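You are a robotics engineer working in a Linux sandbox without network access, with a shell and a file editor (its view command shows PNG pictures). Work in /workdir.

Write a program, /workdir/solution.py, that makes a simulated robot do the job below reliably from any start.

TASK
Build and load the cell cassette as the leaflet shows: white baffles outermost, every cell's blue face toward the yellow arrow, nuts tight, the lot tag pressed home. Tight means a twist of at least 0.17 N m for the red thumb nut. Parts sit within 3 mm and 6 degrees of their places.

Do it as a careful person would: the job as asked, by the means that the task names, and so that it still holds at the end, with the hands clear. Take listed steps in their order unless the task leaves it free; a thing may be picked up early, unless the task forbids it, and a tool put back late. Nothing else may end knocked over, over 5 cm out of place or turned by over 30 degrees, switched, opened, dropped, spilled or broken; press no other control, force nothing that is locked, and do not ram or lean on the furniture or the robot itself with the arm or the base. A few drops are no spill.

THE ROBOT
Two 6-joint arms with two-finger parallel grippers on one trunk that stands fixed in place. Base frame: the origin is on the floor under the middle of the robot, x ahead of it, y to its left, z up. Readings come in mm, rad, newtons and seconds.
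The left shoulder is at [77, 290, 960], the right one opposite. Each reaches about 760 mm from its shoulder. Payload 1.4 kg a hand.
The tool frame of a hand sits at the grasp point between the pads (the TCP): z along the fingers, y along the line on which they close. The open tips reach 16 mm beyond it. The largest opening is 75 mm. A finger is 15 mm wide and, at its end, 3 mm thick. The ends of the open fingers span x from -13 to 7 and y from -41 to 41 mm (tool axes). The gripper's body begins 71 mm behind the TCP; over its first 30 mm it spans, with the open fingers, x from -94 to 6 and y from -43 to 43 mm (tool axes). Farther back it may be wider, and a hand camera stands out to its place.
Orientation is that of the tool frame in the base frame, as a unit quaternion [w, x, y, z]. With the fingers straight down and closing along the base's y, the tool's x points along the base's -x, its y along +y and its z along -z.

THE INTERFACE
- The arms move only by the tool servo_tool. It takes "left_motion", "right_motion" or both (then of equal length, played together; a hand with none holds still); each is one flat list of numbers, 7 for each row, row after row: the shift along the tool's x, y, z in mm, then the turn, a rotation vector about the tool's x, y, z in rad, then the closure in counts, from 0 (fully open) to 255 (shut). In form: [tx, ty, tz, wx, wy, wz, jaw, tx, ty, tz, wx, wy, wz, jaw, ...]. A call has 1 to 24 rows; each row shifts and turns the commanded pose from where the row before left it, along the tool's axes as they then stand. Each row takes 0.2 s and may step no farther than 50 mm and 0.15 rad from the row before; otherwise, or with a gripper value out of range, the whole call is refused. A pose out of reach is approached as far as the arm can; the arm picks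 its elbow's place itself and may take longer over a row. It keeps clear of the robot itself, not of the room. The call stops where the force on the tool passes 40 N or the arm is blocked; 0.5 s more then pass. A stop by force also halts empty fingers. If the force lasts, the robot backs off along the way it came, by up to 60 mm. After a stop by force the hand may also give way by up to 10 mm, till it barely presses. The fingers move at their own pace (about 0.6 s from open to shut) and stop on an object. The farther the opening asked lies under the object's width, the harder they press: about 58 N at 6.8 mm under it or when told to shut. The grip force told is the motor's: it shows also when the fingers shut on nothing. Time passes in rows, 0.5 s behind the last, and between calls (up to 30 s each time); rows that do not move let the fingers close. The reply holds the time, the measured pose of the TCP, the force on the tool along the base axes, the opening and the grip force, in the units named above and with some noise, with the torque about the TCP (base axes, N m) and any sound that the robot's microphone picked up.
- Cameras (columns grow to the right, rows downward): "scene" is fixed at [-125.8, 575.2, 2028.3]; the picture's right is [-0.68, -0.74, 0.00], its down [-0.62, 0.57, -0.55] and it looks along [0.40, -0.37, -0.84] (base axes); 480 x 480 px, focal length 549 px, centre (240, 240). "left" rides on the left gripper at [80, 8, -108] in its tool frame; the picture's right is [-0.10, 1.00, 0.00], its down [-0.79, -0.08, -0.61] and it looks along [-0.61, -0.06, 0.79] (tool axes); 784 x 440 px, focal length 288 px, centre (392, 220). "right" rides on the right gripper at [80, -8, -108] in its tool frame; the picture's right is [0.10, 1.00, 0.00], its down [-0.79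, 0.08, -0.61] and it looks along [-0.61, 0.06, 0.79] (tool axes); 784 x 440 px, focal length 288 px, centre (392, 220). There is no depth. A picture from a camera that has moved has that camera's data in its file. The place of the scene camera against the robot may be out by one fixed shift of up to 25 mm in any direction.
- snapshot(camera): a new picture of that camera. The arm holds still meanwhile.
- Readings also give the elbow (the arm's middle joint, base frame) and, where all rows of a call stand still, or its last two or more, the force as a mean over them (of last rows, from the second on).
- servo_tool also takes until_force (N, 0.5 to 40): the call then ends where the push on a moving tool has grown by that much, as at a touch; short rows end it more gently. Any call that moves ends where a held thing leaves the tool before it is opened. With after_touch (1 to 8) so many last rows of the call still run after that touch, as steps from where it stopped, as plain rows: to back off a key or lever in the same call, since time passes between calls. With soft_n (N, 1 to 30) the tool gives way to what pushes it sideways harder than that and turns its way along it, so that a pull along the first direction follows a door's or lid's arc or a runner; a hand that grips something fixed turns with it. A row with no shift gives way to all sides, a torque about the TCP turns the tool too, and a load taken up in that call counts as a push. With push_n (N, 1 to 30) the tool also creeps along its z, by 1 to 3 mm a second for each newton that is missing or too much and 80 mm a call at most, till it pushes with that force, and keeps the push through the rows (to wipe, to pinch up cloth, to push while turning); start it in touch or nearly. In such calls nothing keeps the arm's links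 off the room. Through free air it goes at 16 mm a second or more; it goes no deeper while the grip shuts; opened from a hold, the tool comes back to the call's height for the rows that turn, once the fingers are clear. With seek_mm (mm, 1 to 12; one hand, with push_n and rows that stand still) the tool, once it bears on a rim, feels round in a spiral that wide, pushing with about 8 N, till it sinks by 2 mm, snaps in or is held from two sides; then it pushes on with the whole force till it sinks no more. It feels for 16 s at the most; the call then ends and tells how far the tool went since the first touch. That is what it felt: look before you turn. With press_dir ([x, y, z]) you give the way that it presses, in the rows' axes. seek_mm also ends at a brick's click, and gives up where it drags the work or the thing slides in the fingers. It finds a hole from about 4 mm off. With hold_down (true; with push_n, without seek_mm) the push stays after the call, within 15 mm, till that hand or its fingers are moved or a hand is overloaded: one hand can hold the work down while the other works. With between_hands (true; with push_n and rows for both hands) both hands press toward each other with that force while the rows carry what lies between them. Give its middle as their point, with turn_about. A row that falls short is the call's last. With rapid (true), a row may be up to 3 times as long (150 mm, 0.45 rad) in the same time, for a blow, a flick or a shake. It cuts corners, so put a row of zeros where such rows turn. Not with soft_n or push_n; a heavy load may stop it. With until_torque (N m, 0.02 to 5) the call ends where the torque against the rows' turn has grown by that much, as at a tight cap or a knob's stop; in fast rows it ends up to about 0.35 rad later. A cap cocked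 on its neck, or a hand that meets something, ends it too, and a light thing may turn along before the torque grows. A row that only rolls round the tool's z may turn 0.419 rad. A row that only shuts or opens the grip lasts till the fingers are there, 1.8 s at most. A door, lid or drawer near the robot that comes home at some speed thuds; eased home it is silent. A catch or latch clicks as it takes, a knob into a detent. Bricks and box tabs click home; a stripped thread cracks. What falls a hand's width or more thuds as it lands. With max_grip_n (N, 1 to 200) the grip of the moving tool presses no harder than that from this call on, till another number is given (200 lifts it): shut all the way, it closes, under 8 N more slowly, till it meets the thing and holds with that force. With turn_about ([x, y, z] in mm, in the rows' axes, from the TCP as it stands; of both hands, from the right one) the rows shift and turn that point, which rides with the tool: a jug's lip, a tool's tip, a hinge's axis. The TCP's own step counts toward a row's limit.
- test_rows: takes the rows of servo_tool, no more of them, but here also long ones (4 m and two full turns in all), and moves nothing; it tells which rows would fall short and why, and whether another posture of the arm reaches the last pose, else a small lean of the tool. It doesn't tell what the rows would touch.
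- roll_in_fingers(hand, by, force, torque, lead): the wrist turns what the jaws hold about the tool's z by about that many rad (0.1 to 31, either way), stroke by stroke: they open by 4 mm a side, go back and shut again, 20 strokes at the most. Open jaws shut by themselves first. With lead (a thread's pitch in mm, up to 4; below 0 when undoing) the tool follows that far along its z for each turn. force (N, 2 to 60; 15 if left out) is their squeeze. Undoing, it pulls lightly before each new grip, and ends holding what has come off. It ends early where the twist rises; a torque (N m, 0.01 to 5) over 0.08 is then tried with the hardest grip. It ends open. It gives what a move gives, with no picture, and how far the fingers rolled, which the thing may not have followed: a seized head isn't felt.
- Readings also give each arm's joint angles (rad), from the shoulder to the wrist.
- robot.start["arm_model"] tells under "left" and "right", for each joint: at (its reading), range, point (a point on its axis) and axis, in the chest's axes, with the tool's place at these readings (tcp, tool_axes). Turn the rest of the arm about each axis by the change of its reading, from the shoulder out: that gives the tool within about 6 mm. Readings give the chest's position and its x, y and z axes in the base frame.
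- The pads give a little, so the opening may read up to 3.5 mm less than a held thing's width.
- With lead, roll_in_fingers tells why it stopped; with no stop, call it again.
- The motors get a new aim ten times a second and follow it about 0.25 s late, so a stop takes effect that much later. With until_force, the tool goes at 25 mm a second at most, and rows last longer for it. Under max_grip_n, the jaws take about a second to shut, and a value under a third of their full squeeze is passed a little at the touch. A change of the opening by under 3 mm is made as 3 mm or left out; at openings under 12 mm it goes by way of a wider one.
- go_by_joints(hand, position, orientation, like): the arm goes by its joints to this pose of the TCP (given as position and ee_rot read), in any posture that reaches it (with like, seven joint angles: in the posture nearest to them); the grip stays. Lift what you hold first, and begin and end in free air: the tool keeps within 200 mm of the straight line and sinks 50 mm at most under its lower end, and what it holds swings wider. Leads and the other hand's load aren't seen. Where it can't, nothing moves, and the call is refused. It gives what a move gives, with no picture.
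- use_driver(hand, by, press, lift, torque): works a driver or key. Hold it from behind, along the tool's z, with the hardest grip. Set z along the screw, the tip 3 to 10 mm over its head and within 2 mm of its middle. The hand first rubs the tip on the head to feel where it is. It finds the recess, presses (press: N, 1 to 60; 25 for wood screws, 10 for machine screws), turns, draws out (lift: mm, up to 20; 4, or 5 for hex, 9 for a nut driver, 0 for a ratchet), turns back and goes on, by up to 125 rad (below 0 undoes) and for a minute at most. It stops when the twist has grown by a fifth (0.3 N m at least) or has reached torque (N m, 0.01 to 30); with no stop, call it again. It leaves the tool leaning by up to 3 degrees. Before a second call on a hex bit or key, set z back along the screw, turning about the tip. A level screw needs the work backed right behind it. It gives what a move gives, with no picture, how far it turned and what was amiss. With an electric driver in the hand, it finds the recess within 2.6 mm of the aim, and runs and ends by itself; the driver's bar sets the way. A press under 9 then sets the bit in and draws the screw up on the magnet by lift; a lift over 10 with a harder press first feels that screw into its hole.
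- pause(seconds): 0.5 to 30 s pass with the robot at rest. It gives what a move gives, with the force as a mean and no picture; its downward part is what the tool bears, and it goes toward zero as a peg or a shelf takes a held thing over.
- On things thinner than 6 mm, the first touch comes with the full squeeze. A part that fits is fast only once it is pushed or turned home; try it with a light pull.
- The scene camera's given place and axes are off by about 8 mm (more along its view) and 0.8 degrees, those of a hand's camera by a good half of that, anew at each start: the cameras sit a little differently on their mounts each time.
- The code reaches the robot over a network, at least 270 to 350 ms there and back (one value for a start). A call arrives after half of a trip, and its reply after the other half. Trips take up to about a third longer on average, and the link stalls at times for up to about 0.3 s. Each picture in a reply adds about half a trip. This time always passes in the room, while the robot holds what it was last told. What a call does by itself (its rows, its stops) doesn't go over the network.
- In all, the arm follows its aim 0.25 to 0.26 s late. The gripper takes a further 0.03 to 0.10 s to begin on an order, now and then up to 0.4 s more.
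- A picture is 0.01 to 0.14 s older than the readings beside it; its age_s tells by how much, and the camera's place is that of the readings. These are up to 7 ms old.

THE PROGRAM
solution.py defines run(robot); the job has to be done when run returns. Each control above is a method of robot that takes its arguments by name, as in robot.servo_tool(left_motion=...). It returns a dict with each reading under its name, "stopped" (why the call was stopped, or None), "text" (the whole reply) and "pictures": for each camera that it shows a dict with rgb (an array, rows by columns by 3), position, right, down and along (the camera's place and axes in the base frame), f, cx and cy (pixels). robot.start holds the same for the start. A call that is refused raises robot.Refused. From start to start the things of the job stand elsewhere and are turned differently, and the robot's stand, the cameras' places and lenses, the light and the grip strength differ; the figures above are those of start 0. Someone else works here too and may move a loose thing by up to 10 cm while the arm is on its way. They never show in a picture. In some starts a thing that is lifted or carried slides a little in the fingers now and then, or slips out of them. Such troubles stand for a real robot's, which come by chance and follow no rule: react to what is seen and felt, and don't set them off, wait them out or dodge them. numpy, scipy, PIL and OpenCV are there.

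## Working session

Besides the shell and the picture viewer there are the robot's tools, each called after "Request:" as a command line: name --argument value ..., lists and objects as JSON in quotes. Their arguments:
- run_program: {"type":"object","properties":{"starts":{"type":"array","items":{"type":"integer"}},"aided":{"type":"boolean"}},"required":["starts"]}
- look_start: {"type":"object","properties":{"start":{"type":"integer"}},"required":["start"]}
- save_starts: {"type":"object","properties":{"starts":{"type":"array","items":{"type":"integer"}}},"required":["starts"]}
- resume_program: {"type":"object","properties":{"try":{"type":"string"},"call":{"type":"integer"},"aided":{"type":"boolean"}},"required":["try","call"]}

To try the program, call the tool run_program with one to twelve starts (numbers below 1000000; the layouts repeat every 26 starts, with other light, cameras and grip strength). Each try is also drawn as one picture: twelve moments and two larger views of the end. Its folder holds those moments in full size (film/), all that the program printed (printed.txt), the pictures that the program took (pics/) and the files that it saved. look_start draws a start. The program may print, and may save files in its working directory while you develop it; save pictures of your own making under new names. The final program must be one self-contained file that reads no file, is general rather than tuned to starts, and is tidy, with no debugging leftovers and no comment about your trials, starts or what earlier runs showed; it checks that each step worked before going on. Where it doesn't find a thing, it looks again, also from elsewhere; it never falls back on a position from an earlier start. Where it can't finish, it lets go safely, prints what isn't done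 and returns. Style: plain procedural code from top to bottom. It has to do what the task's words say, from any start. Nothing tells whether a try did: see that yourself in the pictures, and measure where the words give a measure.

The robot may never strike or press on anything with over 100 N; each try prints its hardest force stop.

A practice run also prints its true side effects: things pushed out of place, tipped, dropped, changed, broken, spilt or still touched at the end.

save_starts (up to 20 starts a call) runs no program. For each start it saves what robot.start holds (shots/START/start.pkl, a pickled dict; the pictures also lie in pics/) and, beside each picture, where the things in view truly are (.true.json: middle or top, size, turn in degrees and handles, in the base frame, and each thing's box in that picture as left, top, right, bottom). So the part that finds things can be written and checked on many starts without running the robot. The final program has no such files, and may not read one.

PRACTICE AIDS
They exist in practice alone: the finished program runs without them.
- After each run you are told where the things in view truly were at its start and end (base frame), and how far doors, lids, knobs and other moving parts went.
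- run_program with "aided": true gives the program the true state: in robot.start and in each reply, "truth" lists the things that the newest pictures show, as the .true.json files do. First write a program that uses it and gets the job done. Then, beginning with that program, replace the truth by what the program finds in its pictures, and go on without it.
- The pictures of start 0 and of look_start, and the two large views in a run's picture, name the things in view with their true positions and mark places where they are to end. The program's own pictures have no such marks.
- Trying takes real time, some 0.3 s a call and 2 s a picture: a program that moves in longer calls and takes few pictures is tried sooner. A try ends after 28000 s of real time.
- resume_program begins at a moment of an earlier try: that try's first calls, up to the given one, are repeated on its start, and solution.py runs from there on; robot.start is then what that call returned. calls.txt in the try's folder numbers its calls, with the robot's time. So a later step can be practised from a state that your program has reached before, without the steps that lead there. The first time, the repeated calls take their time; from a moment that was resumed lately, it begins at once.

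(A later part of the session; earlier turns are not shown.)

```bash
cd /workdir && cat src/40_vision.py src/45_find.py
```

```text
# ---------------------------------------------------------------- pictures

def camera_pose(hand, picture):
    u, _, v = np.linalg.svd(np.array([picture["right"], picture["down"], picture["along"]]).T)
    return frame(u @ v, picture["position"] - listed_shift[hand])


def distances(mask):
    return cv2.distanceTransform((~mask).astype(np.uint8), cv2.DIST_L2, 3).clip(0, 1000)


def learn_table_colour(view):
    """The bare table has the commonest of the bright colours in the work area."""
    spots = np.array(list(itertools.product(range(340, 640, 8), range(-480, 480, 8), [TABLE])))
    uv = project(view, carry(inverse(world(view["hand"] + " eye")), spots)).astype(int)
    uv = uv[in_picture(view, uv)]
    pixels = view["image"][uv[:, 1], uv[:, 0]]
    pixels = pixels[pixels[:, 1:].min(1) > 0.6 * np.percentile(pixels[:, 1:].min(1), 95)]
    table_colour[view["hand"]] = np.median(pixels[pixels[:, 2] >= pixels[:, 0]], 0)


def colour_masks(view):
    """Sorts the pixels by their colour against that of the table, in the order of COLOURS."""
    c = np.log((view["image"] + 8) / (table_colour[view["hand"]] + 8))
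    light, warm, green = c.mean(2), c[..., 0] - c[..., 2], c[..., 1] - (c[..., 0] + c[..., 2]) / 2
    bare = (abs(warm) < 0.12) & (abs(green) < 0.07) & (light > -0.6)
    nearby = [cv2.blur(cv2.blur(layer.astype(np.float32), (81, 81)), (81, 81)) for layer in (light * bare, bare)]
    light = light - nearby[0] / (nearby[1] + 0.01)
    neutral = (warm > 0.1) & (warm < 0.75) & (abs(green) < 0.2)
    return [(light < -0.75) | (neutral & (light < -0.08)), neutral & (light > -0.08), (green > 0.2) & (warm < 0.1),
            (warm > 0.65) & (green < -0.17), (warm > 0.9) & (green > 0.2),
            (light < -0.4) & (warm < 0.05) & (green < -0.05), bare, neutral]


def make_view(hand, picture, width):
    """Takes in a picture: the distance of each pixel to edges of eight directions and to each colour."""
    image = cv2.GaussianBlur(picture["rgb"].astype(np.float32), (0, 0), 0.7)
    view = {"hand": hand, "image": image, "width": width, "f": picture["f"],
            "centre": np.array([picture["cx"], picture["cy"]]) - 0.5,
            "joints": backward(hand, camera_pose(hand, picture) @ inverse(listed_mount[hand]))}
    stand_at(view)
    if hand not in table_colour:
        learn_table_colour(view)
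    view["floor"] = 0.35 * float(table_colour[hand].mean())
    scale = (1 / (cv2.blur(image.mean(2), (5, 5)) + view["floor"]))[..., None] / 4
    gx, gy = cv2.Sobel(image, cv2.CV_32F, 1, 0) * scale, cv2.Sobel(image, cv2.CV_32F, 0, 1) * scale
    view["faint"] = max(0.03, 3 * float(np.median(np.sqrt((gx ** 2 + gy ** 2).sum(2)))))
    edges = cv2.Canny((gx * 4000).astype(np.int16), (gy * 4000).astype(np.int16),
                      2400 * view["faint"], 4000 * view["faint"], L2gradient=True) > 0
    angle = np.arctan2(2 * (gx * gy).sum(2), (gx ** 2 - gy ** 2).sum(2))[edges]
    maps = []
    for k in range(8):
        alike = edges.copy()
        alike[edges] = abs(wrap(angle - k * math.pi / 4)) < 0.75
        maps.append(distances(alike))
    view["maps"] = np.array(maps + [distances(mask) for mask in colour_masks(view)])
    return view


def stand_at(view):
    """Puts the arm where it took the picture. Its unmodelled error fades as the posture changes."""
    hand = view["hand"]
    kept = math.exp(-norm(view["joints"] - seen_from.get(hand, 9)) / 0.6)
    part = place_in_state[hand]
    state["cov"][part, :] *= kept
    state["cov"][:, part] *= kept
    local[hand] = twist(untwist(local[hand]) * kept)
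    loosen(hand, ARM_MISFIT * math.sqrt(1.02 - kept ** 2))
    seen_from[hand] = view["joints"]
    set_joints(hand, view["joints"])
    set_opening(hand, view["width"])


def project(view, points):
    return points[..., :2] / np.maximum(points[..., 2:], 5) * view["f"] + view["centre"]


def tangents(points, along):
    t = along[..., :2] * points[..., 2:] - points[..., :2] * along[..., 2:]
    return t / (norm(t)[..., None] + 1e-9)


def in_picture(view, uv, border=4):
    height, width = view["image"].shape[:2]
    return (uv[..., 0] > border) & (uv[..., 0] < width - border - 1) & (uv[..., 1] > border) \
        & (uv[..., 1] < height - border - 1)


def behind(body, points, eye, margin):
    """Which points a model hides from the eye, all in the model's frame."""
    hidden = np.zeros(len(points), bool)
    with np.errstate(divide="ignore", invalid="ignore"):
        ends = (np.array([body["low"] - 2, body["high"] + 2])[:, None] - points) / (eye - points)
        near = np.flatnonzero(np.maximum(ends.min(0).max(1), 0) < np.minimum(ends.max(0).min(1), 1))
        points = points[near]
        for planes in body["planes"] if len(near) else ():
            rate = planes[:, :3] @ (eye - points).T
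            t = (margin - planes[:, 3:] - planes[:, :3] @ points.T) / rate
            hidden[near] |= np.where(rate < 0, t, 0).max(0).clip(0) < np.where(rate >= 0, t, 1).min(0).clip(None, 1)
    return hidden


def unhidden(name, points, eye, blockers):
    """The indices of those points of a thing that none of the blockers hides from the point eye."""
    k, pose = np.arange(len(points)), world(name)
    for other in blockers:
        if len(k):
            back = inverse(world(other))
            k = k[~behind(shape[other], carry(back @ pose, points[k]), carry(back, eye), -0.05 if other == name else 0.7)]
    return k


def exposed(name, eye, blockers, view=None):
    """The edge samples of a thing that show from the point eye, and the colour probes beside them."""
    m, pose = shape[name], world(name)
    rays = carry(inverse(pose), eye) - m["at"]
    facing = (m["normals"] * rays[:, None]).sum(2) / norm(rays)[:, None]
    k = np.flatnonzero(np.where(m["smooth"], facing.prod(1) < 0, facing.max(1) > 0))
    if view:
        points = carry(inverse(world(view["hand"] + " eye")) @ pose, m["at"][k])
        k = k[(points[:, 2] > 15) & in_picture(view, project(view, points))]
    k = k[unhidden(name, m["at"][k], eye, blockers)]
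    painted = (m["paint"][k] >= 0) & (facing[k] > 0.33)
    probes = m["probes"][k][painted]
    shown = unhidden(name, probes, eye, blockers)
    return {"at": m["at"][k], "along": m["along"][k], "probes": probes[shown], "paint": m["paint"][k][painted][shown]}


def visible(view, name):
    return exposed(name, world(view["hand"] + " eye")[:3, 3], shape, view)


def closeness(view, sample, rots, ats, blur, ignored=None):
    """For many poses in the camera's frame: how near the samples fall to fitting edges and colours."""
    rots = rots.transpose(0, 2, 1).astype(np.float32)
    points = sample["at"].astype(np.float32) @ rots + ats[:, None].astype(np.float32)
    t = tangents(points, sample["along"].astype(np.float32) @ rots)
    direction = np.round(np.arctan2(t[..., 0], -t[..., 1]) * 8 / math.pi).astype(int) % 8
    probes = sample["probes"].astype(np.float32) @ rots + ats[:, None].astype(np.float32)
    scores = []
    for where, layer in ((points, direction), (probes, 8 + sample["paint"])):
        if where.shape[1]:
            uv = project(view, where).round().astype(int)
            usable = in_picture(view, uv, 0)
            u, v = uv[..., 0] * usable, uv[..., 1] * usable
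            if ignored is not None:
                usable &= ~ignored[v, u]
            scores.append(np.where(usable, 1 / (1 + (view["maps"][layer, v, u] / blur) ** 2), 0.3).mean(1))
    return np.mean(scores, 0)


def thinned(sample, count):
    edge = rng.permutation(len(sample["at"]))[:count]
    probe = rng.permutation(len(sample["paint"]))[:count // 2]
    return {key: values[edge if key in ("at", "along") else probe] for key, values in sample.items()}


def gathered(pose, samples):
    """The samples of several things in one frame."""
    parts = []
    for name, s in samples.items():
        m = inverse(pose) @ world(name)
        parts.append((carry(m, s["at"]), s["along"] @ m[:3, :3].T, carry(m, s["probes"]), s["paint"]))
    return dict(zip(("at", "along", "probes", "paint"), map(np.concatenate, zip(*parts))))


def search(view, sample, seen, cov):
    """The twist within the uncertainty cov that lays the samples best onto the picture."""
    values, vectors = np.linalg.eigh(cov)
    root = vectors * np.sqrt(values.clip(0))
    sample = thinned(sample, 240)
    start = project(view, carry(seen, sample["at"]))
    reach = math.sqrt(sum(np.median(norm(project(view, carry(seen @ twist(c), sample["at"])) - start)) ** 2
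                          for c in root.T))
    count = int(min(1200, 100 + 50 * reach))
    best, size = np.zeros((1, 6)), 1.2
    while size * reach > 0.7:
        draws = np.r_[best, best[rng.integers(len(best), size=count)] + size * rng.normal(size=(count, 6))]
        steps = draws @ root.T
        score = closeness(view, sample, seen[:3, :3] @ Rotation.from_rotvec(steps[:, 3:]).as_matrix(),
                          carry(seen, steps[:, :3]), max(1.5, 0.3 * size * reach)) - 0.003 * (draws ** 2).sum(1)
        best = draws[np.argsort(-score)[:count // 16]]
        size *= 0.65
    return root @ best[0]


def edge_offsets(view, uv, t, reach):
    """Looks across each projected edge for the nearest good step in the picture: offset and strength."""
    n = np.c_[-t[:, 1], t[:, 0]]
    s = np.arange(-2 * reach - 1.5, 2 * reach + 1.6, 0.5)
    strip = 0
    for aside in (-1.2, 0, 1.2):
        at = ((uv + aside * t)[:, None] + s[:, None] * n[:, None]).astype(np.float32)
        strip = strip + cv2.remap(view["image"], at, None, cv2.INTER_LINEAR, borderMode=cv2.BORDER_REPLICATE) / 3
    rise = norm(strip[:, 4:] - strip[:, :-4])
    strength = rise[:, 1:-1] / (strip[:, 3:-3].mean(2) + view["floor"]) / view["faint"]
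    peak = (rise[:, 1:-1] > rise[:, :-2]) & (rise[:, 1:-1] >= rise[:, 2:]) & (strength > 0.8)
    merit = peak * np.sqrt(strength) * np.exp(-0.5 * (s[3:-3] / reach) ** 2)
    i, j = np.arange(len(uv)), merit.argmax(1)
    a, b, c = rise[i, j], rise[i, j + 1], rise[i, j + 2]
    return s[j + 3] + 0.25 * (a - c) / np.minimum(a - 2 * b + c, -1e-6), strength[i, j] * peak[i, j]


def evidence(view, sample, seen, reach):
    """What the edges say about a thing's pose: information matrix, pull, and how well they agree.

    Blur lets a thing look a little larger or smaller, so its size tells its distance only roughly.
    """
    points, along = carry(seen, sample["at"]), sample["along"] @ seen[:3, :3].T
    uv, t = project(view, points), tangents(points, along)
    length = norm(project(view, points + along) - uv)
    offset, strength = edge_offsets(view, uv, t, reach)
    n = np.c_[-t[:, 1], t[:, 0]]
    pull = np.c_[n, -(n * points[:, :2]).sum(1) / points[:, 2]] * view["f"] / points[:, 2:] @ seen[:3, :3]
    jac = np.c_[pull, np.cross(sample["at"], pull)]
    weight = np.minimum(length / 12, 1) * np.minimum(strength / 3, 1) / (1 + (offset / (0.6 * reach)) ** 2) ** 2 / 0.3
    agree = length @ ((strength > 0) & (abs(offset) < 1.1)) / length.sum()
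    swell = (n * (uv - uv.mean(0))).sum(1) / (norm(uv - uv.mean(0)).mean() + 1)
    info, pull, shared = jac.T @ (jac * weight[:, None]), jac.T @ (weight * offset), jac.T @ (weight * swell)
    gain = shared / (weight @ swell ** 2 + 1 / 0.3 ** 2)
    return info - np.outer(gain, shared), pull - gain * (weight * swell @ offset), agree, length.sum()


def fit(view, names):
    """Fits things that move together, the first leading, and updates the state.

    Returns for each: the share of its edges that are met, that of its colours, and its edges' length.
    """
    hand = view["hand"]
    eye = hand + " eye"
    result = {name: (0.0, 0.0, 0.0) for name in names}
    sample = gathered(world(names[0]), {name: visible(view, name) for name in names})
    if len(sample["at"]) < 8:
        return result
    cov = state["cov"]
    a = sensitivity(names[0], eye, arm_jacobians())
    doubt = a @ cov @ a.T + np.diag(spread(0.05, 0.01) ** 2)
    moved = cov @ a.T @ np.linalg.solve(doubt, search(view, sample, inverse(world(eye)) @ world(names[0]), doubt))
    nudge(moved)
    for i, reach in enumerate((3.0, 2.2, 1.6, 1.2, 1.2)):
        if i in (0, 3):
            samples = {name: s for name in names for s in [visible(view, name)] if len(s["at"]) > 3}
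            arms = arm_jacobians()
            slopes = {name: sensitivity(name, eye, arms) for name in samples}
        info, pull = np.zeros_like(cov), np.zeros(len(cov))
        for name, s in samples.items():
            seen = inverse(world(eye)) @ world(name)
            h, g, agree, length = evidence(view, s, seen, reach)
            info += slopes[name].T @ h @ slopes[name]
            pull += slopes[name].T @ g
            uv = project(view, carry(seen, s["probes"])).round().astype(int)
            k = in_picture(view, uv, 0)
            shaded = np.where(s["paint"][k] == COLOURS.index("white"), COLOURS.index("grey"), s["paint"][k])
            coloured = (view["maps"][8 + shaded, uv[k, 1], uv[k, 0]] < 1.2).mean() if k.sum() > 3 else agree
            result[name] = (agree, coloured, length)
        used = np.flatnonzero(info.any(0))
        info = info[np.ix_(used, used)]
        gain = cov[:, used] @ np.linalg.inv(np.eye(len(used)) + info @ cov[np.ix_(used, used)])
        step = gain @ (pull[used] + info @ moved[used]) - moved
        nudge(step)
        moved += step
    cov = cov - gain @ info @ cov[used]
    state["cov"] = (cov + cov.T) / 2
    return result


# ---------------------------------------------------------------- finding things on the table

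LYING = {"tag": shift(z=8.3) @ turn(Y, math.pi / 2) @ shift(z=-6.5)}
PLATES = [f"cell {k}" for k in range(1, 8)] + ["baffle 1", "baffle 2"]
CONTENTS = {"rack": {name: shift(PITCH * (k - 4), 0, 8) for k, name in enumerate(PLATES)},
            "stand": {"end plate 1": shift(-27, 0, 8), "end plate 2": shift(27, 0, 8)}}
THINGS = ["base", "rack", "stand", "comb 1", "comb 2", "bar", "nut 1", "nut 2", "tag", "block"]
IN_SLOT = spread((0.3, 1.5, 0.2), (0.1, 0.7, 0.3))
IN_GRIP = spread((1.0, 0.15, 1.0), (0.4, 1.0, 0.4))
leaflet = []


def rating(result):
    """The agreement of edges and colours over several things, and the length of their edges in pixels."""
    edges, colours, length = np.array(list(result.values())).T
    return (0.6 * edges + 0.4 * colours) @ length / (length.sum() + 1e-6), length.sum()


def unsettle(name, hand, doubt):
    """Allows for a thing having moved in the ways that are open to it."""
    if parent[name] is None:
        loosen_on_table(name, 3 * doubt, 1.5 * doubt)
        loosen(hand, spread(2, 0.4) * min(doubt, 3))
    elif parent[name] in HANDS:
        loosen(name, IN_GRIP * 2 * doubt, world(parent[name]))
    else:
        loosen(name, spread(1.2, 1.0) * doubt)


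def confirm(view, name):
    """Fits a thing with what it holds, looking farther off while the fit is poor, and keeps a good result.

    Returns whether the thing is there, or None if too little of it shows.
    """
    start, needed, best = remember(), 0.72, None
    for doubt in (0, 1, 4):
        unsettle(name, view["hand"], doubt)
        quality, length = rating(fit(view, with_contents(name)))
        note("  fit", name, doubt, quality, length) if length else 0
        if quality > needed and length > 25:
            needed, best = quality + 0.04, remember()
        restore(start)
        if length <= 25 and not doubt:
            return None
        if needed > 0.9:
            break
    restore(best or start)
    return bool(best)


def taken_pixels(view, but):
    """The part of the picture that known things and the hands take up."""
    mask = np.zeros(view["image"].shape[:2], np.uint8)
    for name in set(shape) - set(but):
        for solid in shape[name]["solids"]:
            points = carry(inverse(world(view["hand"] + " eye")) @ world(name), solid)
            if points[:, 2].min() > 5:
                cv2.fillConvexPoly(mask, cv2.convexHull(project(view, points).round().astype(np.int32)), 1)
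    return cv2.dilate(mask, np.ones((3, 3))) > 0


def table_points(view, uv, height):
    """Where the rays through these pixels meet the level planes at these heights."""
    camera = world(view["hand"] + " eye")
    rays = np.c_[(uv - view["centre"]) / view["f"], np.ones(len(uv))] @ camera[:3, :3].T
    return camera[:3, 3] + rays * ((height - camera[2, 3]) / np.minimum(rays[:, 2], -1e-3))[:, None]


def likely_places(view, sample, taken):
    """The few places (x, y, yaw) on the table at which the samples best explain the free pixels."""
    back = inverse(world(view["hand"] + " eye"))
    places = []
    for colour in np.unique(sample["paint"]):
        pixels = np.argwhere((view["maps"][8 + colour] == 0) & ~taken)[:, ::-1]
        probes = sample["probes"][sample["paint"] == colour]
        probes = probes[rng.integers(len(probes), size=len(pixels))]
        at = table_points(view, pixels, TABLE + probes[:, 2])
        k = np.flatnonzero((at[:, 0] > 150) & (at[:, 0] < 800) & (abs(at[:, 1]) < 750))
        if len(k) > 5:
            k, yaw = rng.choice(k, 3000), rng.uniform(-math.pi, math.pi, 3000)
            off = (probes[k, 0] + 1j * probes[k, 1]) * np.exp(1j * yaw)
            places.append(np.c_[at[k, 0] - off.real, at[k, 1] - off.imag, yaw])
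    if not places:
        return []
    places, sample = np.concatenate(places), thinned(sample, 160)
    radius = norm(sample["at"][:, :2]).max()
    size = max(0.06 * radius, 2.5)
    for count in (40, 24, 12, 8, 5):
        rots = back[:3, :3] @ Rotation.from_rotvec(np.outer(places[:, 2], UP)).as_matrix()
        ats = carry(back, np.c_[places[:, :2], np.full(len(places), TABLE)])
        score, best = closeness(view, sample, rots, ats, max(1.5, 0.6 * size), taken), []
        while len(best) < count and score.max() > 0:
            best.append(places[score.argmax()])
            apart = norm(places[:, :2] - best[-1][:2]) + radius * abs(wrap(places[:, 2] - best[-1][2]))
            score[apart < 6 + 0.08 * radius] = 0
        places = np.repeat(best, 60, 0)
        places[np.arange(len(places)) % 60 > 0] += rng.normal(size=(59 * len(best), 3)) * (size, size, size / radius)
        size *= 0.65
    return best + [place + (0, 0, math.pi) for place in best[:2]]


def stands_free(view, name):
    """The share of bare table among the free pixels just round a thing."""
    outline = taken_pixels(view, set(shape) - set(family(name))).astype(np.uint8)
    ring = (cv2.dilate(outline, np.ones((9, 9))) > cv2.dilate(outline, np.ones((5, 5)))) & ~taken_pixels(view, ())
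    return (view["maps"][8 + COLOURS.index("table")][ring] < 1.2).mean() if ring.any() else 0.0


def find(view, name, within=np.inf):
    """Searches the picture for a thing on the table, with what it holds, this far from where it was."""
    known, memory, holder = name in shape, remember(), parent.get(name)
    if not known:
        add(name, None, np.eye(4))
        for part, pose in CONTENTS.get(name, {}).items():
            add(part, name, pose, IN_SLOT)
    names, before = with_contents(name), world(name)[:2, 3]
    rest = LYING.get(kind(name), np.eye(4))
    put(name, None, rest)
    sample = gathered(np.eye(4), {n: exposed(n, (0, 0, 1e6), names) for n in names})
    whole = norm(sample["along"]).sum()
    fresh, best, arms = remember(), (0.0, None), arm_jacobians()
    for x, y, yaw in likely_places(view, sample, taken_pixels(view, names)):
        if norm(before - (x, y)) > within:
            continue
        restore(fresh)
        put(name, None, on_table(x, y, yaw) @ rest)
        tie(name, view["hand"] + " eye", arms)
        loosen_on_table(name, 4, 250 / norm(sample["at"][:, :2]).max())
        quality, length = rating(fit(view, names))
        share = length / whole * norm(world(name)[:3, 3] - world(view["hand"] + " eye")[:3, 3]) / view["f"]
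        free = stands_free(view, name)
        note("find", name, x, y, yaw / DEG, quality, share, free)
        if quality > 0.8 and share > 0.45 and free > 0.65 and quality + 0.3 * free > best[0]:
            best = quality + 0.3 * free, remember()
    if best[1]:
        restore(best[1])
    elif known:
        parent[name] = holder
        restore(memory)
    else:
        restore(fresh)
        for n in names:
            del shape[n]
    return bool(best[1])


def with_contents(name):
    return [name] + [n for n in family(name) if n != name]


def take_in(view):
    """Sets the camera by the known things in its picture, the clearest first. Returns what was confirmed."""
    roots = [name for name in shape if parent[name] is None]
    eye = world(view["hand"] + " eye")[:3, 3]
    roots.sort(key=lambda name: -len(visible(view, name)["at"]) / norm(world(name)[:3, 3] - eye))
    return {name: confirm(view, name) for name in roots}


def mark_leaflet(view):
    """Notes where something white that is no part stands on the table, as the leaflet does."""
    white = (view["maps"][8 + COLOURS.index("white")] == 0) & ~taken_pixels(view, ())
    white = cv2.morphologyEx(white.astype(np.uint8), cv2.MORPH_OPEN, np.ones((5, 5))) > 0
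    feet = table_points(view, np.argwhere(white & (view["maps"][8 + COLOURS.index("table")] < 4))[:, ::-1], TABLE)
    leaflet.extend(feet[(feet[:, 0] > 560) & (feet[:, 0] < 860) & (abs(feet[:, 1]) < 450), :2])


def count_blue(view):
    """For both faces of the plate in each slot of the rack: how many spots look blue, and how many show."""
    tally, camera = np.zeros((9, 2, 2)), world(view["hand"] + " eye")
    eye = carry(inverse(world("rack")), camera[:3, 3])
    for slot, (face, k) in itertools.product(range(9), enumerate((-1, 1))):
        spots = np.array(list(itertools.product([PITCH * (slot - 4) + 4.5 * k], range(-54, 55, 9), range(30, 67, 4))))
        if (eye - spots[0])[0] * k > 0.2 * norm(eye - spots[0]):
            spots = spots[unhidden("rack", spots, camera[:3, 3], shape)]
            uv = project(view, carry(inverse(camera) @ world("rack"), spots)).round().astype(int)
            u, v = uv[in_picture(view, uv)].T
            tally[slot, face] = (view["maps"][8 + COLOURS.index("blue"), v, u] < 1.2).sum(), len(u)
    return tally


def sort_plates(tally):
    """The seven plates with a blue face are the cells. Returns whether the colours were clear."""
    blue = tally[..., 0] / (tally[..., 1] + 5)
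    order = np.argsort(-blue.max(1))
    note("blue", blue.T.ravel())
    for name, slot in zip(PLATES, order):
        put(name, "rack", shift(PITCH * (slot - 4), 0, 8) @ turn(Z, math.pi * blue[slot].argmax()), IN_SLOT)
    return blue[order[6]].max() > 2 * blue[order[7]].max() + 0.1
```

```bash
cd /workdir && cat src/50_motion.py src/55_survey.py
```

```text
# ---------------------------------------------------------------- moving the arms

PLAY = np.array([5.5, 13, 6, 6, 8, 6]) / 1000
STIFFNESS = np.array([80, 80, 80, 10, 10, 10]) * 1000.0
aim, meant, taut, droop, closure, opening, held = {}, {}, {}, {}, {}, {}, {}


def read_pose(reply, hand):
    w, x, y, z = reply[hand + "_ee_rot"]
    return frame(Rotation.from_quat([x, y, z, w]).as_matrix(), reply[hand + "_position"])


def read(reply):
    state["reply"] = reply
    for hand in HANDS:
        set_joints(hand, backward(hand, read_pose(reply, hand)))
        opening[hand] = reply[hand + "_grip_width"]
        set_opening(hand, opening[hand])


def lose_aim(hand):
    """Takes the commanded pose to be where the hand is, as after a stop."""
    aim[hand], meant[hand] = forward(hand, joints[hand]), joints[hand]
    taut[hand], droop[hand] = np.zeros(6), np.zeros(6)


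def stride(a, b):
    """The length of a step between two poses, a turn counting as an arc of 300 mm radius."""
    step = untwist(inverse(a) @ b)
    return max(norm(step[:3]), 300 * norm(step[3:]))


def between(a, b, count):
    """Poses on the straight way from a to b, ending with b."""
    step = untwist(inverse(a) @ b)
    return [a @ twist(step * (k + 1) / count) for k in range(count)]


def send(robot, hand, poses, **options):
    """Plays commanded poses. Raises LookupError if the hand meets something or loses what it holds."""
    rows = []
    for goal in poses:
        for pose in between(aim[hand], goal, int(stride(aim[hand], goal) / 44) + 1):
            rows += untwist(inverse(aim[hand]) @ pose).tolist() + [closure[hand]]
            aim[hand] = pose
    for first in range(0, len(rows), 24 * 7):
        read(robot.servo_tool(**{hand + "_motion": rows[first:first + 24 * 7]}, **options))
        if state["reply"]["stopped"]:
            lose_aim(hand)
            raise LookupError(state["reply"]["stopped"])


def rest(robot, hand):
    send(robot, hand, [aim[hand]])


def densified(way, step=0.03):
    pieces = [np.linspace(a, b, int(abs(b - a).max() / step) + 2)[1:] for a, b in zip(way, way[1:])]
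    return np.concatenate([way[:1]] + pieces)


def led(hand, q):
    """The pose to command for these joints: each is led by its friction play, the way it moves."""
    moves = (q - meant[hand]) * taut[hand] > 0
    moves |= abs(q - meant[hand]) > 0.002
    taut[hand], meant[hand] = np.where(moves, np.sign(q - meant[hand]), taut[hand]), np.where(moves, q, meant[hand])
    return forward(hand, meant[hand] + taut[hand] * PLAY + droop[hand])


def follow(robot, hand, path, pace=26.0):
    """Moves a hand along a joint path, easing in and out, at most pace mm a row."""
    way = densified(np.array([meant[hand], *path]))
    tools = [forward(hand, q) for q in way]
    length = np.cumsum([0] + [stride(a, b) + 1e-9 for a, b in zip(tools, tools[1:])])
    progress = np.cumsum([0.4] + [1] * math.ceil(length[-1] / pace) + [0.4])
    rows = [np.interp(progress / progress[-1] * length[-1], length, column) for column in way.T]
    send(robot, hand, [led(hand, q) for q in np.transpose(rows)])


def straight(hand, start, end):
    """The joint path that takes the TCP along a straight line between two true poses."""
    return [joints_for(hand, pose) for pose in between(start, end, int(stride(start, end) / 10) + 1)]


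def slide(robot, hand, pose, pace=10.0):
    follow(robot, hand, straight(hand, true_tool(hand, meant[hand]) @ local[hand], pose), pace)


def learn_droop(hand, share=1.0):
    """What the joints miss in free air is made up for in the next move. A large miss is put down to the aim."""
    miss = untwist(inverse(forward(hand, joints[hand])) @ forward(hand, meant[hand]))
    miss[3:] -= miss[3:].clip(-0.002, 0.002) / 2
    change = backward(hand, forward(hand, joints[hand]) @ twist(miss)) - joints[hand]
    wanted = droop[hand] + share * change
    droop[hand] = wanted.clip(-0.025, 0.025)
    aim[hand] = forward(hand, backward(hand, aim[hand]) + droop[hand] - wanted)


def arrive(robot, hand, pose, within=0.5, tries=4):
    """Comes to a pose from a short run-up above it, so that friction acts on each joint as before.

    This is repeated until the readings say that the TCP is there.
    """
    end = joints_for(hand, pose)
    run_up = end - joints_for(hand, shift(z=8) @ pose)
    run_up = np.where(run_up < 0, -1, 1) * abs(run_up).clip(0.012, 0.04)
    for _ in range(tries):
        back = [led(hand, q) for q in np.linspace(meant[hand], end - run_up, 3)[1:]]
        send(robot, hand, back + [led(hand, end - run_up * k) for k in (1, 0.7, 0.4, 0.15, 0, 0)])
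        learn_droop(hand, 0.6)
        miss = untwist(inverse(world(hand)) @ pose)
        note("arrive", hand, miss * (1, 1, 1, 1e3, 1e3, 1e3))
        if norm(miss[:3]) < within and norm(miss[3:]) < within / 150 + 0.003:
            return


def wind_up(hand, force, torque):
    """By how much the soft joints must be led for the TCP to exert this force and torque (N mm)."""
    tool = true_tool(hand, joints[hand])
    slopes = [untwist(inverse(tool) @ true_tool(hand, joints[hand] + e)) / 1e-4 for e in np.eye(6) * 1e-4]
    return slopes @ (np.array([force, torque]) @ tool[:3, :3]).ravel() / STIFFNESS


def bear(robot, hand, force=(0, 0, 0), torque=(0, 0, 0)):
    """Lets the hand exert a force and torque where it stands; with neither, it goes slack."""
    follow(robot, hand, [joints[hand] + wind_up(hand, force, torque)], 10)
    rest(robot, hand)


def counts(width):
    return float(np.clip(255 * (1 - width / 75), 0, 255))


def set_jaws(robot, hand, width, **options):
    closure[hand] = counts(width)
    send(robot, hand, [aim[hand]] * 2, **options)


# ---------------------------------------------------------------- keeping clear

CHEST = np.array([[(-200, -420, 860), (135, 420, 965)], [(-200, -120, 0), (100, 120, 965)]], float)


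def obstacles(hand, ignored=()):
    """All that a hand must not run into: for each thing its inverse pose and its boxes."""
    room = [(inverse(world(name)), shape[name]["boxes"]) for name in shape
            if hand not in lineage(name) and name not in ignored]
    feet = np.array(leaflet).reshape(-1, 2)
    for y in range(-450, 450, 30):
        x = feet[abs(feet[:, 1] - y - 15) < 15, 0]
        if len(x) > 20:
            room.append((turn(Y, -0.2) @ shift(-np.median(x), -y, -TABLE), np.array([[(0, -10, 0), (90, 40, 400)]])))
    return [(back, boxes, boxes.min((0, 1)) - 25, boxes.max((0, 1)) + 25) for back, boxes in room + [(np.eye(4), CHEST)]]


def hand_points(hand, width, parts):
    """Points on these parts of a hand at this opening, in the tool's frame."""
    set_opening(hand, width)
    points = [carry(inverse(world(hand)) @ world(name), shape[name]["skin"]) for name in parts]
    set_opening(hand, opening[hand])
    return np.concatenate(points)


def gap(points, room):
    """The least distance of the points from the table and the obstacles, up to 25 mm."""
    least = min(25.0, points[:, 2].min() - TABLE)
    middle = (points.min(0) + points.max(0)) / 2
    radius = norm(points.max(0) - middle)
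    for back, boxes, low, high in room:
        centre = carry(back, middle)
        if norm(centre - centre.clip(low, high)) < radius:
            near = carry(back, points)
            near = near[((near > low) & (near < high)).all(1), None]
            if len(near):
                least = min(least, norm(near - near.clip(boxes[:, 0], boxes[:, 1])).min())
    return least


def route(hand, end):
    """The shortest of some arched joint paths that keeps clear of the room, else the clearest."""
    start, room = joints[hand], obstacles(hand)
    points = hand_points(hand, opening[hand], family(hand))
    ends = [true_tool(hand, q) for q in (start, end)]
    gaps = [gap(carry(pose, points), room) for pose in ends]
    best = -np.inf, None
    for rise, fold in ((0, 0), (0.08, 0), (0.16, 0), (0.1, 0.4), (0.27, 0), (0.22, 0.4), (0.4, 0.2), (0.3, 0.8)):
        arch = np.array([0, -rise - fold * 0.55, fold, rise - fold * 0.45, 0, 0])
        way = [(q + arch).clip(np.minimum(LOWEST, q), np.maximum(HIGHEST, q)) for q in (start, end)] + [end]
        spare = 0.0
        for q in densified(np.array([start] + way), 0.05):
            pose = true_tool(hand, q)
            needed = min([18.0] + [g - 2 + 0.2 * norm(pose[:3, 3] - e[:3, 3]) for g, e in zip(gaps, ends)])
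            spare = min(spare, gap(carry(pose, points), room) - needed)
            if spare <= best[0]:
                break
        if spare > best[0]:
            best = spare, way
        if spare == 0:
            break
    if best[0] < 0:
        note("tight route", hand, best[0])
    return best[1]


def travel(robot, hand, pose):
    follow(robot, hand, route(hand, joints_for(hand, pose)))
    learn_droop(hand)


# ---------------------------------------------------------------- looking round

LOOKOUTS = [(270, 90, 980, -10, 5), (450, 180, 980, -5, 25), (300, 340, 990, 0, 5), (400, 480, 980, -10, 20)]


def picture(robot, hand):
    return make_view(hand, robot.snapshot(camera=hand)["pictures"][hand], opening[hand])


def mirrored(hand, x, y, z, azimuth, lean):
    return tool_at(x, y * SIDE[hand], z, azimuth * SIDE[hand] * DEG, lean * DEG)


def park(robot, hand):
    """Takes a hand out to its own side, unless it is there."""
    if world(hand)[1, 3] * SIDE[hand] < 400 or world(hand)[2, 3] < 900:
        travel(robot, hand, mirrored(hand, 330, 460, 970, 0, 5))


def wake(robot):
    """Sets up both arms and finds each camera's mount from the fingers in its first picture."""
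    for hand in HANDS:
        tool, first = read_pose(robot.start, hand), robot.start["pictures"][hand]
        listed_shift[hand] = first["position"] - carry(tool, (80, 8 * SIDE[hand], -108))
        listed_mount[hand] = inverse(tool) @ camera_pose(hand, first)
        add_hand(hand)
    read(robot.start)
    for hand in HANDS:
        lose_aim(hand)
        closure[hand] = 0.0
        fit(make_view(hand, robot.start["pictures"][hand], opening[hand]), [hand + " finger a", hand + " finger b"])


def find_missing(view):
    take_in(view)
    for name in THINGS:
        if name not in shape and (name == "base" or "base" in shape):
            find(view, name)


def review(shots):
    """Fits the pictures once more, now that the errors of the arms are roughly known."""
    recentre()
    leaflet.clear()
    tally = np.zeros((9, 2, 2))
    for shot in shots:
        view = make_view(*shot)
        if any(take_in(view).values()):
            mark_leaflet(view)
            tally += count_blue(view)
        trace(view, "review")
    read(state["reply"])
    return sort_plates(tally)


def footprint(name, pose):
    """The four corners of the patch of table that a thing covers, with all it holds, at one or many poses."""
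    back = LYING.get(kind(name), np.eye(4)) @ inverse(world(name))
    points = np.concatenate([carry(back @ world(part), box(*np.ravel([shape[part]["low"], shape[part]["high"]], "F")))
                             for part in family(name)])
    (x0, y0, _), (x1, y1, _) = points.min(0), points.max(0)
    corners = np.array([(x0, y0, 0, 1), (x1, y0, 0, 1), (x1, y1, 0, 1), (x0, y1, 0, 1)])
    return np.swapaxes(pose @ inverse(LYING.get(kind(name), np.eye(4))) @ corners.T, -1, -2)[..., :2]


def survey(robot):
    """Looks over the table with both hands, and again from other places while something is missing.

    The patch that the things span is noted as safe table.
    """
    shots = []
    for attempt, hand in itertools.product(range(4), HANDS):
        park(robot, OTHER[hand])
        set_jaws(robot, hand, 0)
        for lookout in LOOKOUTS:
            travel(robot, hand, mirrored(hand, *lookout + rng.uniform(-1, 1, 5) * (30, 70, 15, 25, 8) * (attempt > 0)))
            shots.append((hand, robot.snapshot(camera=hand)["pictures"][hand], opening[hand]))
            find_missing(make_view(*shots[-1]))
            if len(shots) >= 2 * len(LOOKOUTS) and all(name in shape for name in THINGS) and review(shots):
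                corners = np.concatenate([footprint(name, world(name)) for name in THINGS])
                state["table"] = corners.min(0), corners.max(0)
                return
    raise RuntimeError("not found: " + (", ".join(name for name in THINGS if name not in shape) or "seven blue faces"))
```

```bash
cd /workdir && cat src/60_plan.py
```

```text
# ---------------------------------------------------------------- choosing grasps and places

TIP = np.array([(8.2, 0, 12.7), (-3, 0, 14.9), (-16.8, 0, -0.5)])
LEANS = (-30, -20, -10, 0, 10, 20, 30, 38, 45, 50)
ABOVE, STAND_OFF = shift(z=22), shift(z=-30)
SMALL = ["comb 1", "comb 2", "bar", "nut 1", "nut 2", "tag"]
mounted = {}


def grasp(x, y, floor, azimuth, lean):
    """The tool pose, in a thing's frame, whose pads are over (x, y) and reach down to the height floor."""
    tool = tool_at(0, 0, 0, azimuth * DEG, lean * DEG)
    return shift(*(x, y) - carry(tool, (0, 0, 8))[:2], floor - carry(tool, TIP)[:, 2].min()) @ tool


def grasps(spots, floor, azimuths, leans=LEANS):
    return [(grasp(x, y, floor, azimuth, lean), math.hypot(x, y) / 40 + (lean / 30) ** 2)
            for (x, y), azimuth, lean in itertools.product(spots, azimuths, leans)]


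def tag_grasps():
    """Grasps of the lying tag's head that leave its stem free; the steep ones let the hand stand it up."""
    found = []
    for azimuth, lean in itertools.product((0, 180), (-41, -38, -20, 0, 20, 35, 44, 47, 50)):
        tool = grasp(0, 0, 2.5, azimuth, lean)
        found.append((inverse(LYING["tag"]) @ shift(-6.5 - carry(tool, TIP)[:, 0].min()) @ tool, (lean / 30) ** 2))
    return found


def handling(width, lift, choices, entry=0.0, depth=0.0, tips=((0, 0, 0),), slack=(0.6, 0.6)):
    """How a kind of thing is handled.

    It is so wide in the grip and comes free after that lift. At the height entry over its seat its
    tips meet their openings, which they may miss by the slack along its x and y; it sinks freely
    to the height depth.
    """
    poses, costs = map(np.array, zip(*choices))
    return {"width": width, "jaws": width + 14, "lift": lift, "grasps": poses, "costs": costs, "entry": entry,
            "depth": depth, "tips": np.array(tips, float), "slack": np.array(slack)}


ALONG_PLATE, AT_STUDS = [(0, y) for y in range(-45, 46, 15)], [(-STUD, 0, 0), (STUD, 0, 0)]
PLATE_HANDLING = handling(4, 26, grasps(ALONG_PLATE, 49, (90, -90)), 58, 0, [(0, -64, 0), (0, 64, 0)], (2.0, 0.8))
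HANDLING = {
    "cell": PLATE_HANDLING,
    "baffle": PLATE_HANDLING,
    "end plate": handling(12, 22, grasps(ALONG_PLATE, 47, (90, -90)), 91),
    "comb": handling(18, 22, grasps([(x, 0) for x in range(-77, 78, 22)], 3, (0, 180)), 22, 0, AT_STUDS, (1.0, 1.6)),
    "bar": handling(22, 22, grasps([(x, 0) for x in range(-80, 81, 20)], 2.5, (0, 180)), 25, 0, AT_STUDS, (0.8, 0.8)),
    "nut": handling(25, 22, grasps([(0, 0)], 3, range(0, 360, 15)), 15, 5.8),
    "tag": handling(16.6, 22, tag_grasps(), 11.1, 8.6, [(0, 0, -11.5)]),
}
TAG_PRESS = handling(16.6, 0, [(pose, abs(math.acos(-pose[2, 2]) - 0.2) * 8)
                               for pose, _ in grasps([(0, 0)], 4, range(0, 360, 15), (0, 11, 20, 28, 36))])


def seats(name):
    """The places on the base that are still open to a part, each with the turns that it may take there."""
    ends = {"tag": [shift(*TAG_HOLE, 17.2)], "bar": [shift(z=76)],
            "end plate": [shift(k * STUD, 0, 10) for k in (-1, 1)],
            "nut": [shift(k * STUD, 0, 86) for k in (-1, 1)],
            "comb": [turn(Z, a) @ shift(0, -66.5, 54) for a in (0, math.pi)],
            "baffle": [shift(k * PITCH, 0, 10) for k in (-4, 4)],
            "cell": [shift(k * PITCH, 0, 10) for k in range(-3, 4)]}[kind(name)]
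    turns = {"tag": 24, "nut": 12, "comb": 1, "cell": 1}.get(kind(name), 2)
    taken = [seat[:3, 3] for other, seat in mounted.items() if kind(other) == kind(name)]
    return np.array([[pose @ turn(Z, 2 * math.pi * k / turns) for k in range(turns)] for pose in ends
                     if all(norm(pose[:3, 3] - at) > 10 for at in taken)])


def ease(hand, tools, rise=0.0):
    """The leeway of the joints at many tool poses, and this far above them."""
    return np.min([leeway(joints_for(hand, shift(z=z) @ tools)) for z in {0, rise}], 0)


def strain(spare):
    return 0.25 / (0.04 + np.clip(spare, 0, 0.4))


def room_for(hand, *ignored):
    """The obstacles that stay when the other hand has made way."""
    return obstacles(hand, family(OTHER[hand]) + list(ignored))


def has_room(hand, tool, width, room):
    """Whether the hand keeps clear of everything on its way down to this pose."""
    fingers = hand_points(hand, width, [hand + " finger a", hand + " finger b"])
    others = hand_points(hand, width, [hand + " carriage", hand + " body", hand + " camera"])
    return all(gap(carry(pose, fingers), room) > 1.8 and gap(carry(pose, others), room) > 7
               for pose in (tool, shift(z=11) @ tool, ABOVE @ tool @ STAND_OFF))


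def open_grasps(name, how):
    """For each hand and each grasp of a thing where it is: the joints' leeway, or -1 without room."""
    tools, spare = world(name) @ how["grasps"], {}
    for hand in HANDS:
        room = room_for(hand)
        spare[hand] = np.array([s if s > 0.02 and has_room(hand, tool, how["jaws"], room) else -1
                                for s, tool in zip(ease(hand, tools, how["lift"]), tools)])
    return spare


def plan(name, how, start, goals, rise):
    """The best way to take a thing, by the grasps open at the start, to one of many poses from that far above.

    Returns its cost, the hand, the grasp and the goal's index, or None.
    """
    options = []
    for hand in HANDS:
        usable = np.flatnonzero(start[hand] > 0.02)
        spare = np.minimum(start[hand][usable], ease(hand, goals[:, None] @ how["grasps"][usable], rise))
        cost = how["costs"][usable] + strain(spare)
        options += [(cost[i, j], hand, usable[j], i) for i, j in np.argwhere(spare > 0.02)]
    rooms = {hand: room_for(hand, *family(name)) for hand in HANDS}
    for cost, hand, j, i in sorted(options)[:400]:
        if has_room(hand, goals[i] @ how["grasps"][j], how["jaws"], rooms[hand]):
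            return cost, hand, how["grasps"][j], i
    return None


def plan_mounting(name, start, places):
    how = HANDLING[kind(name)]
    return plan(name, how, start, world("base") @ shift(z=how["depth"]) @ places, how["entry"] + 6 - how["depth"])


def stroke_holds(hand, nut, lean):
    """Grasps all round a nut in clockwise order, five degrees apart, centred on the way from the shoulder."""
    facing = np.arctan2(nut[..., 1, 3] - 300 * SIDE[hand], nut[..., 0, 3] - 60) - np.arctan2(nut[..., 1, 0], nut[..., 0, 0])
    return level_poses(0, 0, facing[..., None] + np.arange(100, -101, -5) * DEG, 0) @ grasp(0, 0, 3, 0, lean)


def best_stroke(nut):
    """The hand and its grasps, in clockwise order, that turn a nut at this pose the farthest."""
    best = -np.inf, None, None
    for hand, lean in itertools.product(HANDS, (0, 10, 20, 30, 38)):
        holds, room = stroke_holds(hand, nut, lean), room_for(hand, "nut 1", "nut 2")
        free = np.array([spare > 0.06 and has_room(hand, nut @ hold, HANDLING["nut"]["jaws"], room)
                         for spare, hold in zip(ease(hand, nut @ holds, 15), holds)])
        for run in np.split(np.arange(len(free)), np.flatnonzero(~free)):
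            run = run[free[run]]
            run = run[max(0, len(run) - 29) // 2:][:29]
            if len(run) > 12 and len(run) - lean / 2 > best[0]:
                best = len(run) - lean / 2, hand, holds[run]
    return best[1:]


def viewpoints(point, distance):
    """Hands and free tool poses that point at a spot from about this far, the handiest first."""
    options = []
    for hand, azimuth, lean, extra in itertools.product(HANDS, range(-60, 61, 30), (0, 15, 30, 45), (0, 50, 100)):
        tool = tool_at(*point, azimuth * DEG, lean * DEG) @ shift(z=-distance - extra)
        spare = ease(hand, tool)
        if spare > 0.03:
            options.append((lean / 30 + extra / 25 + abs(azimuth) / 200 + 0.05 / spare, hand, tool))
    for _, hand, tool in sorted(options, key=lambda option: option[0]):
        if gap(carry(tool, hand_points(hand, opening[hand], family(hand))), room_for(hand)) > 20:
            yield hand, tool


def level_poses(x, y, yaw, z=TABLE):
    """Many poses that stand level."""
    x, y, yaw = np.broadcast_arrays(x, y, yaw)
    poses = np.zeros(x.shape + (4, 4)) + shift(z=z)
    poses[..., 0, 3], poses[..., 1, 3] = x, y
    poses[..., 0, 0] = poses[..., 1, 1] = np.cos(yaw)
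    poses[..., 1, 0], poses[..., 0, 1] = np.sin(yaw), -np.sin(yaw)
    return poses


def apart(a, b):
    """The gap between rectangles given by their corners; below zero where they overlap."""
    a, b = np.broadcast_arrays(a, b)
    axes = np.concatenate([np.diff(a[..., :3, :], axis=-2), np.diff(b[..., :3, :], axis=-2)], -2)
    axes = np.swapaxes(axes / norm(axes)[..., None], -1, -2)
    a, b = a @ axes, b @ axes
    return np.maximum(a.min(-2) - b.max(-2), b.min(-2) - a.max(-2)).max(-1)


def lying_about(but):
    return [name for name in shape if parent[name] is None and name != but]


def on_safe_table(patches):
    low, high = state["table"]
    return ((patches > low) & (patches < high)).all((-1, -2))


def free_spots(name, avoid=()):
    """Poses in which a thing could lie on the table clear of all others and of these patches, with that gap."""
    low, high = state["table"]
    poses = level_poses(*rng.uniform((*low, -math.pi), (min(high[0], 600), high[1], math.pi), (30000, 3)).T)
    poses = poses @ LYING.get(kind(name), np.eye(4))
    poses = poses[on_safe_table(footprint(name, poses))]
    patches, clear = footprint(name, poses), np.full(len(poses), 50.0)
    for patch in [footprint(other, world(other)) for other in lying_about(name)] + list(avoid):
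        clear = np.minimum(clear, apart(patches, patch))
    keep = np.flatnonzero(clear > 16)[:900]
    return poses[keep], clear[keep]


def plan_stopover(name, start, places, avoid=()):
    """A way to a spot on the table from which a part can be taken anew to one of these places on the base."""
    how = HANDLING[kind(name)]
    spots, clear = free_spots(name, avoid)
    there = {hand: ease(hand, spots[:, None] @ how["grasps"], how["lift"]) for hand in HANDS}
    goals = world("base") @ shift(z=how["depth"]) @ places
    end = {hand: ease(hand, goals[:, None] @ how["grasps"], how["entry"] + 6 - how["depth"]).max(0) for hand in HANDS}
    cost = 20 / clear
    for leg, missing in ((start, np.inf), (end, 12 if len(avoid) else np.inf)):
        spare = np.array([np.minimum(leg[hand], there[hand]) for hand in HANDS])
        cost = cost + np.where(spare > 0.03, how["costs"] + strain(spare), missing).min((0, 2))
    for k in np.argsort(cost)[:min(40, np.isfinite(cost).sum())]:
        way = plan(name, how, start, spots[[k]], how["lift"])
        if way:
            holder, pose = parent[name], local[name]
            parent[name], local[name] = None, spots[k]
            onward = len(avoid) or plan_mounting(name, open_grasps(name, how), places)
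            parent[name], local[name] = holder, pose
            if onward:
                return way[1], way[2], spots[k]
    return None
```

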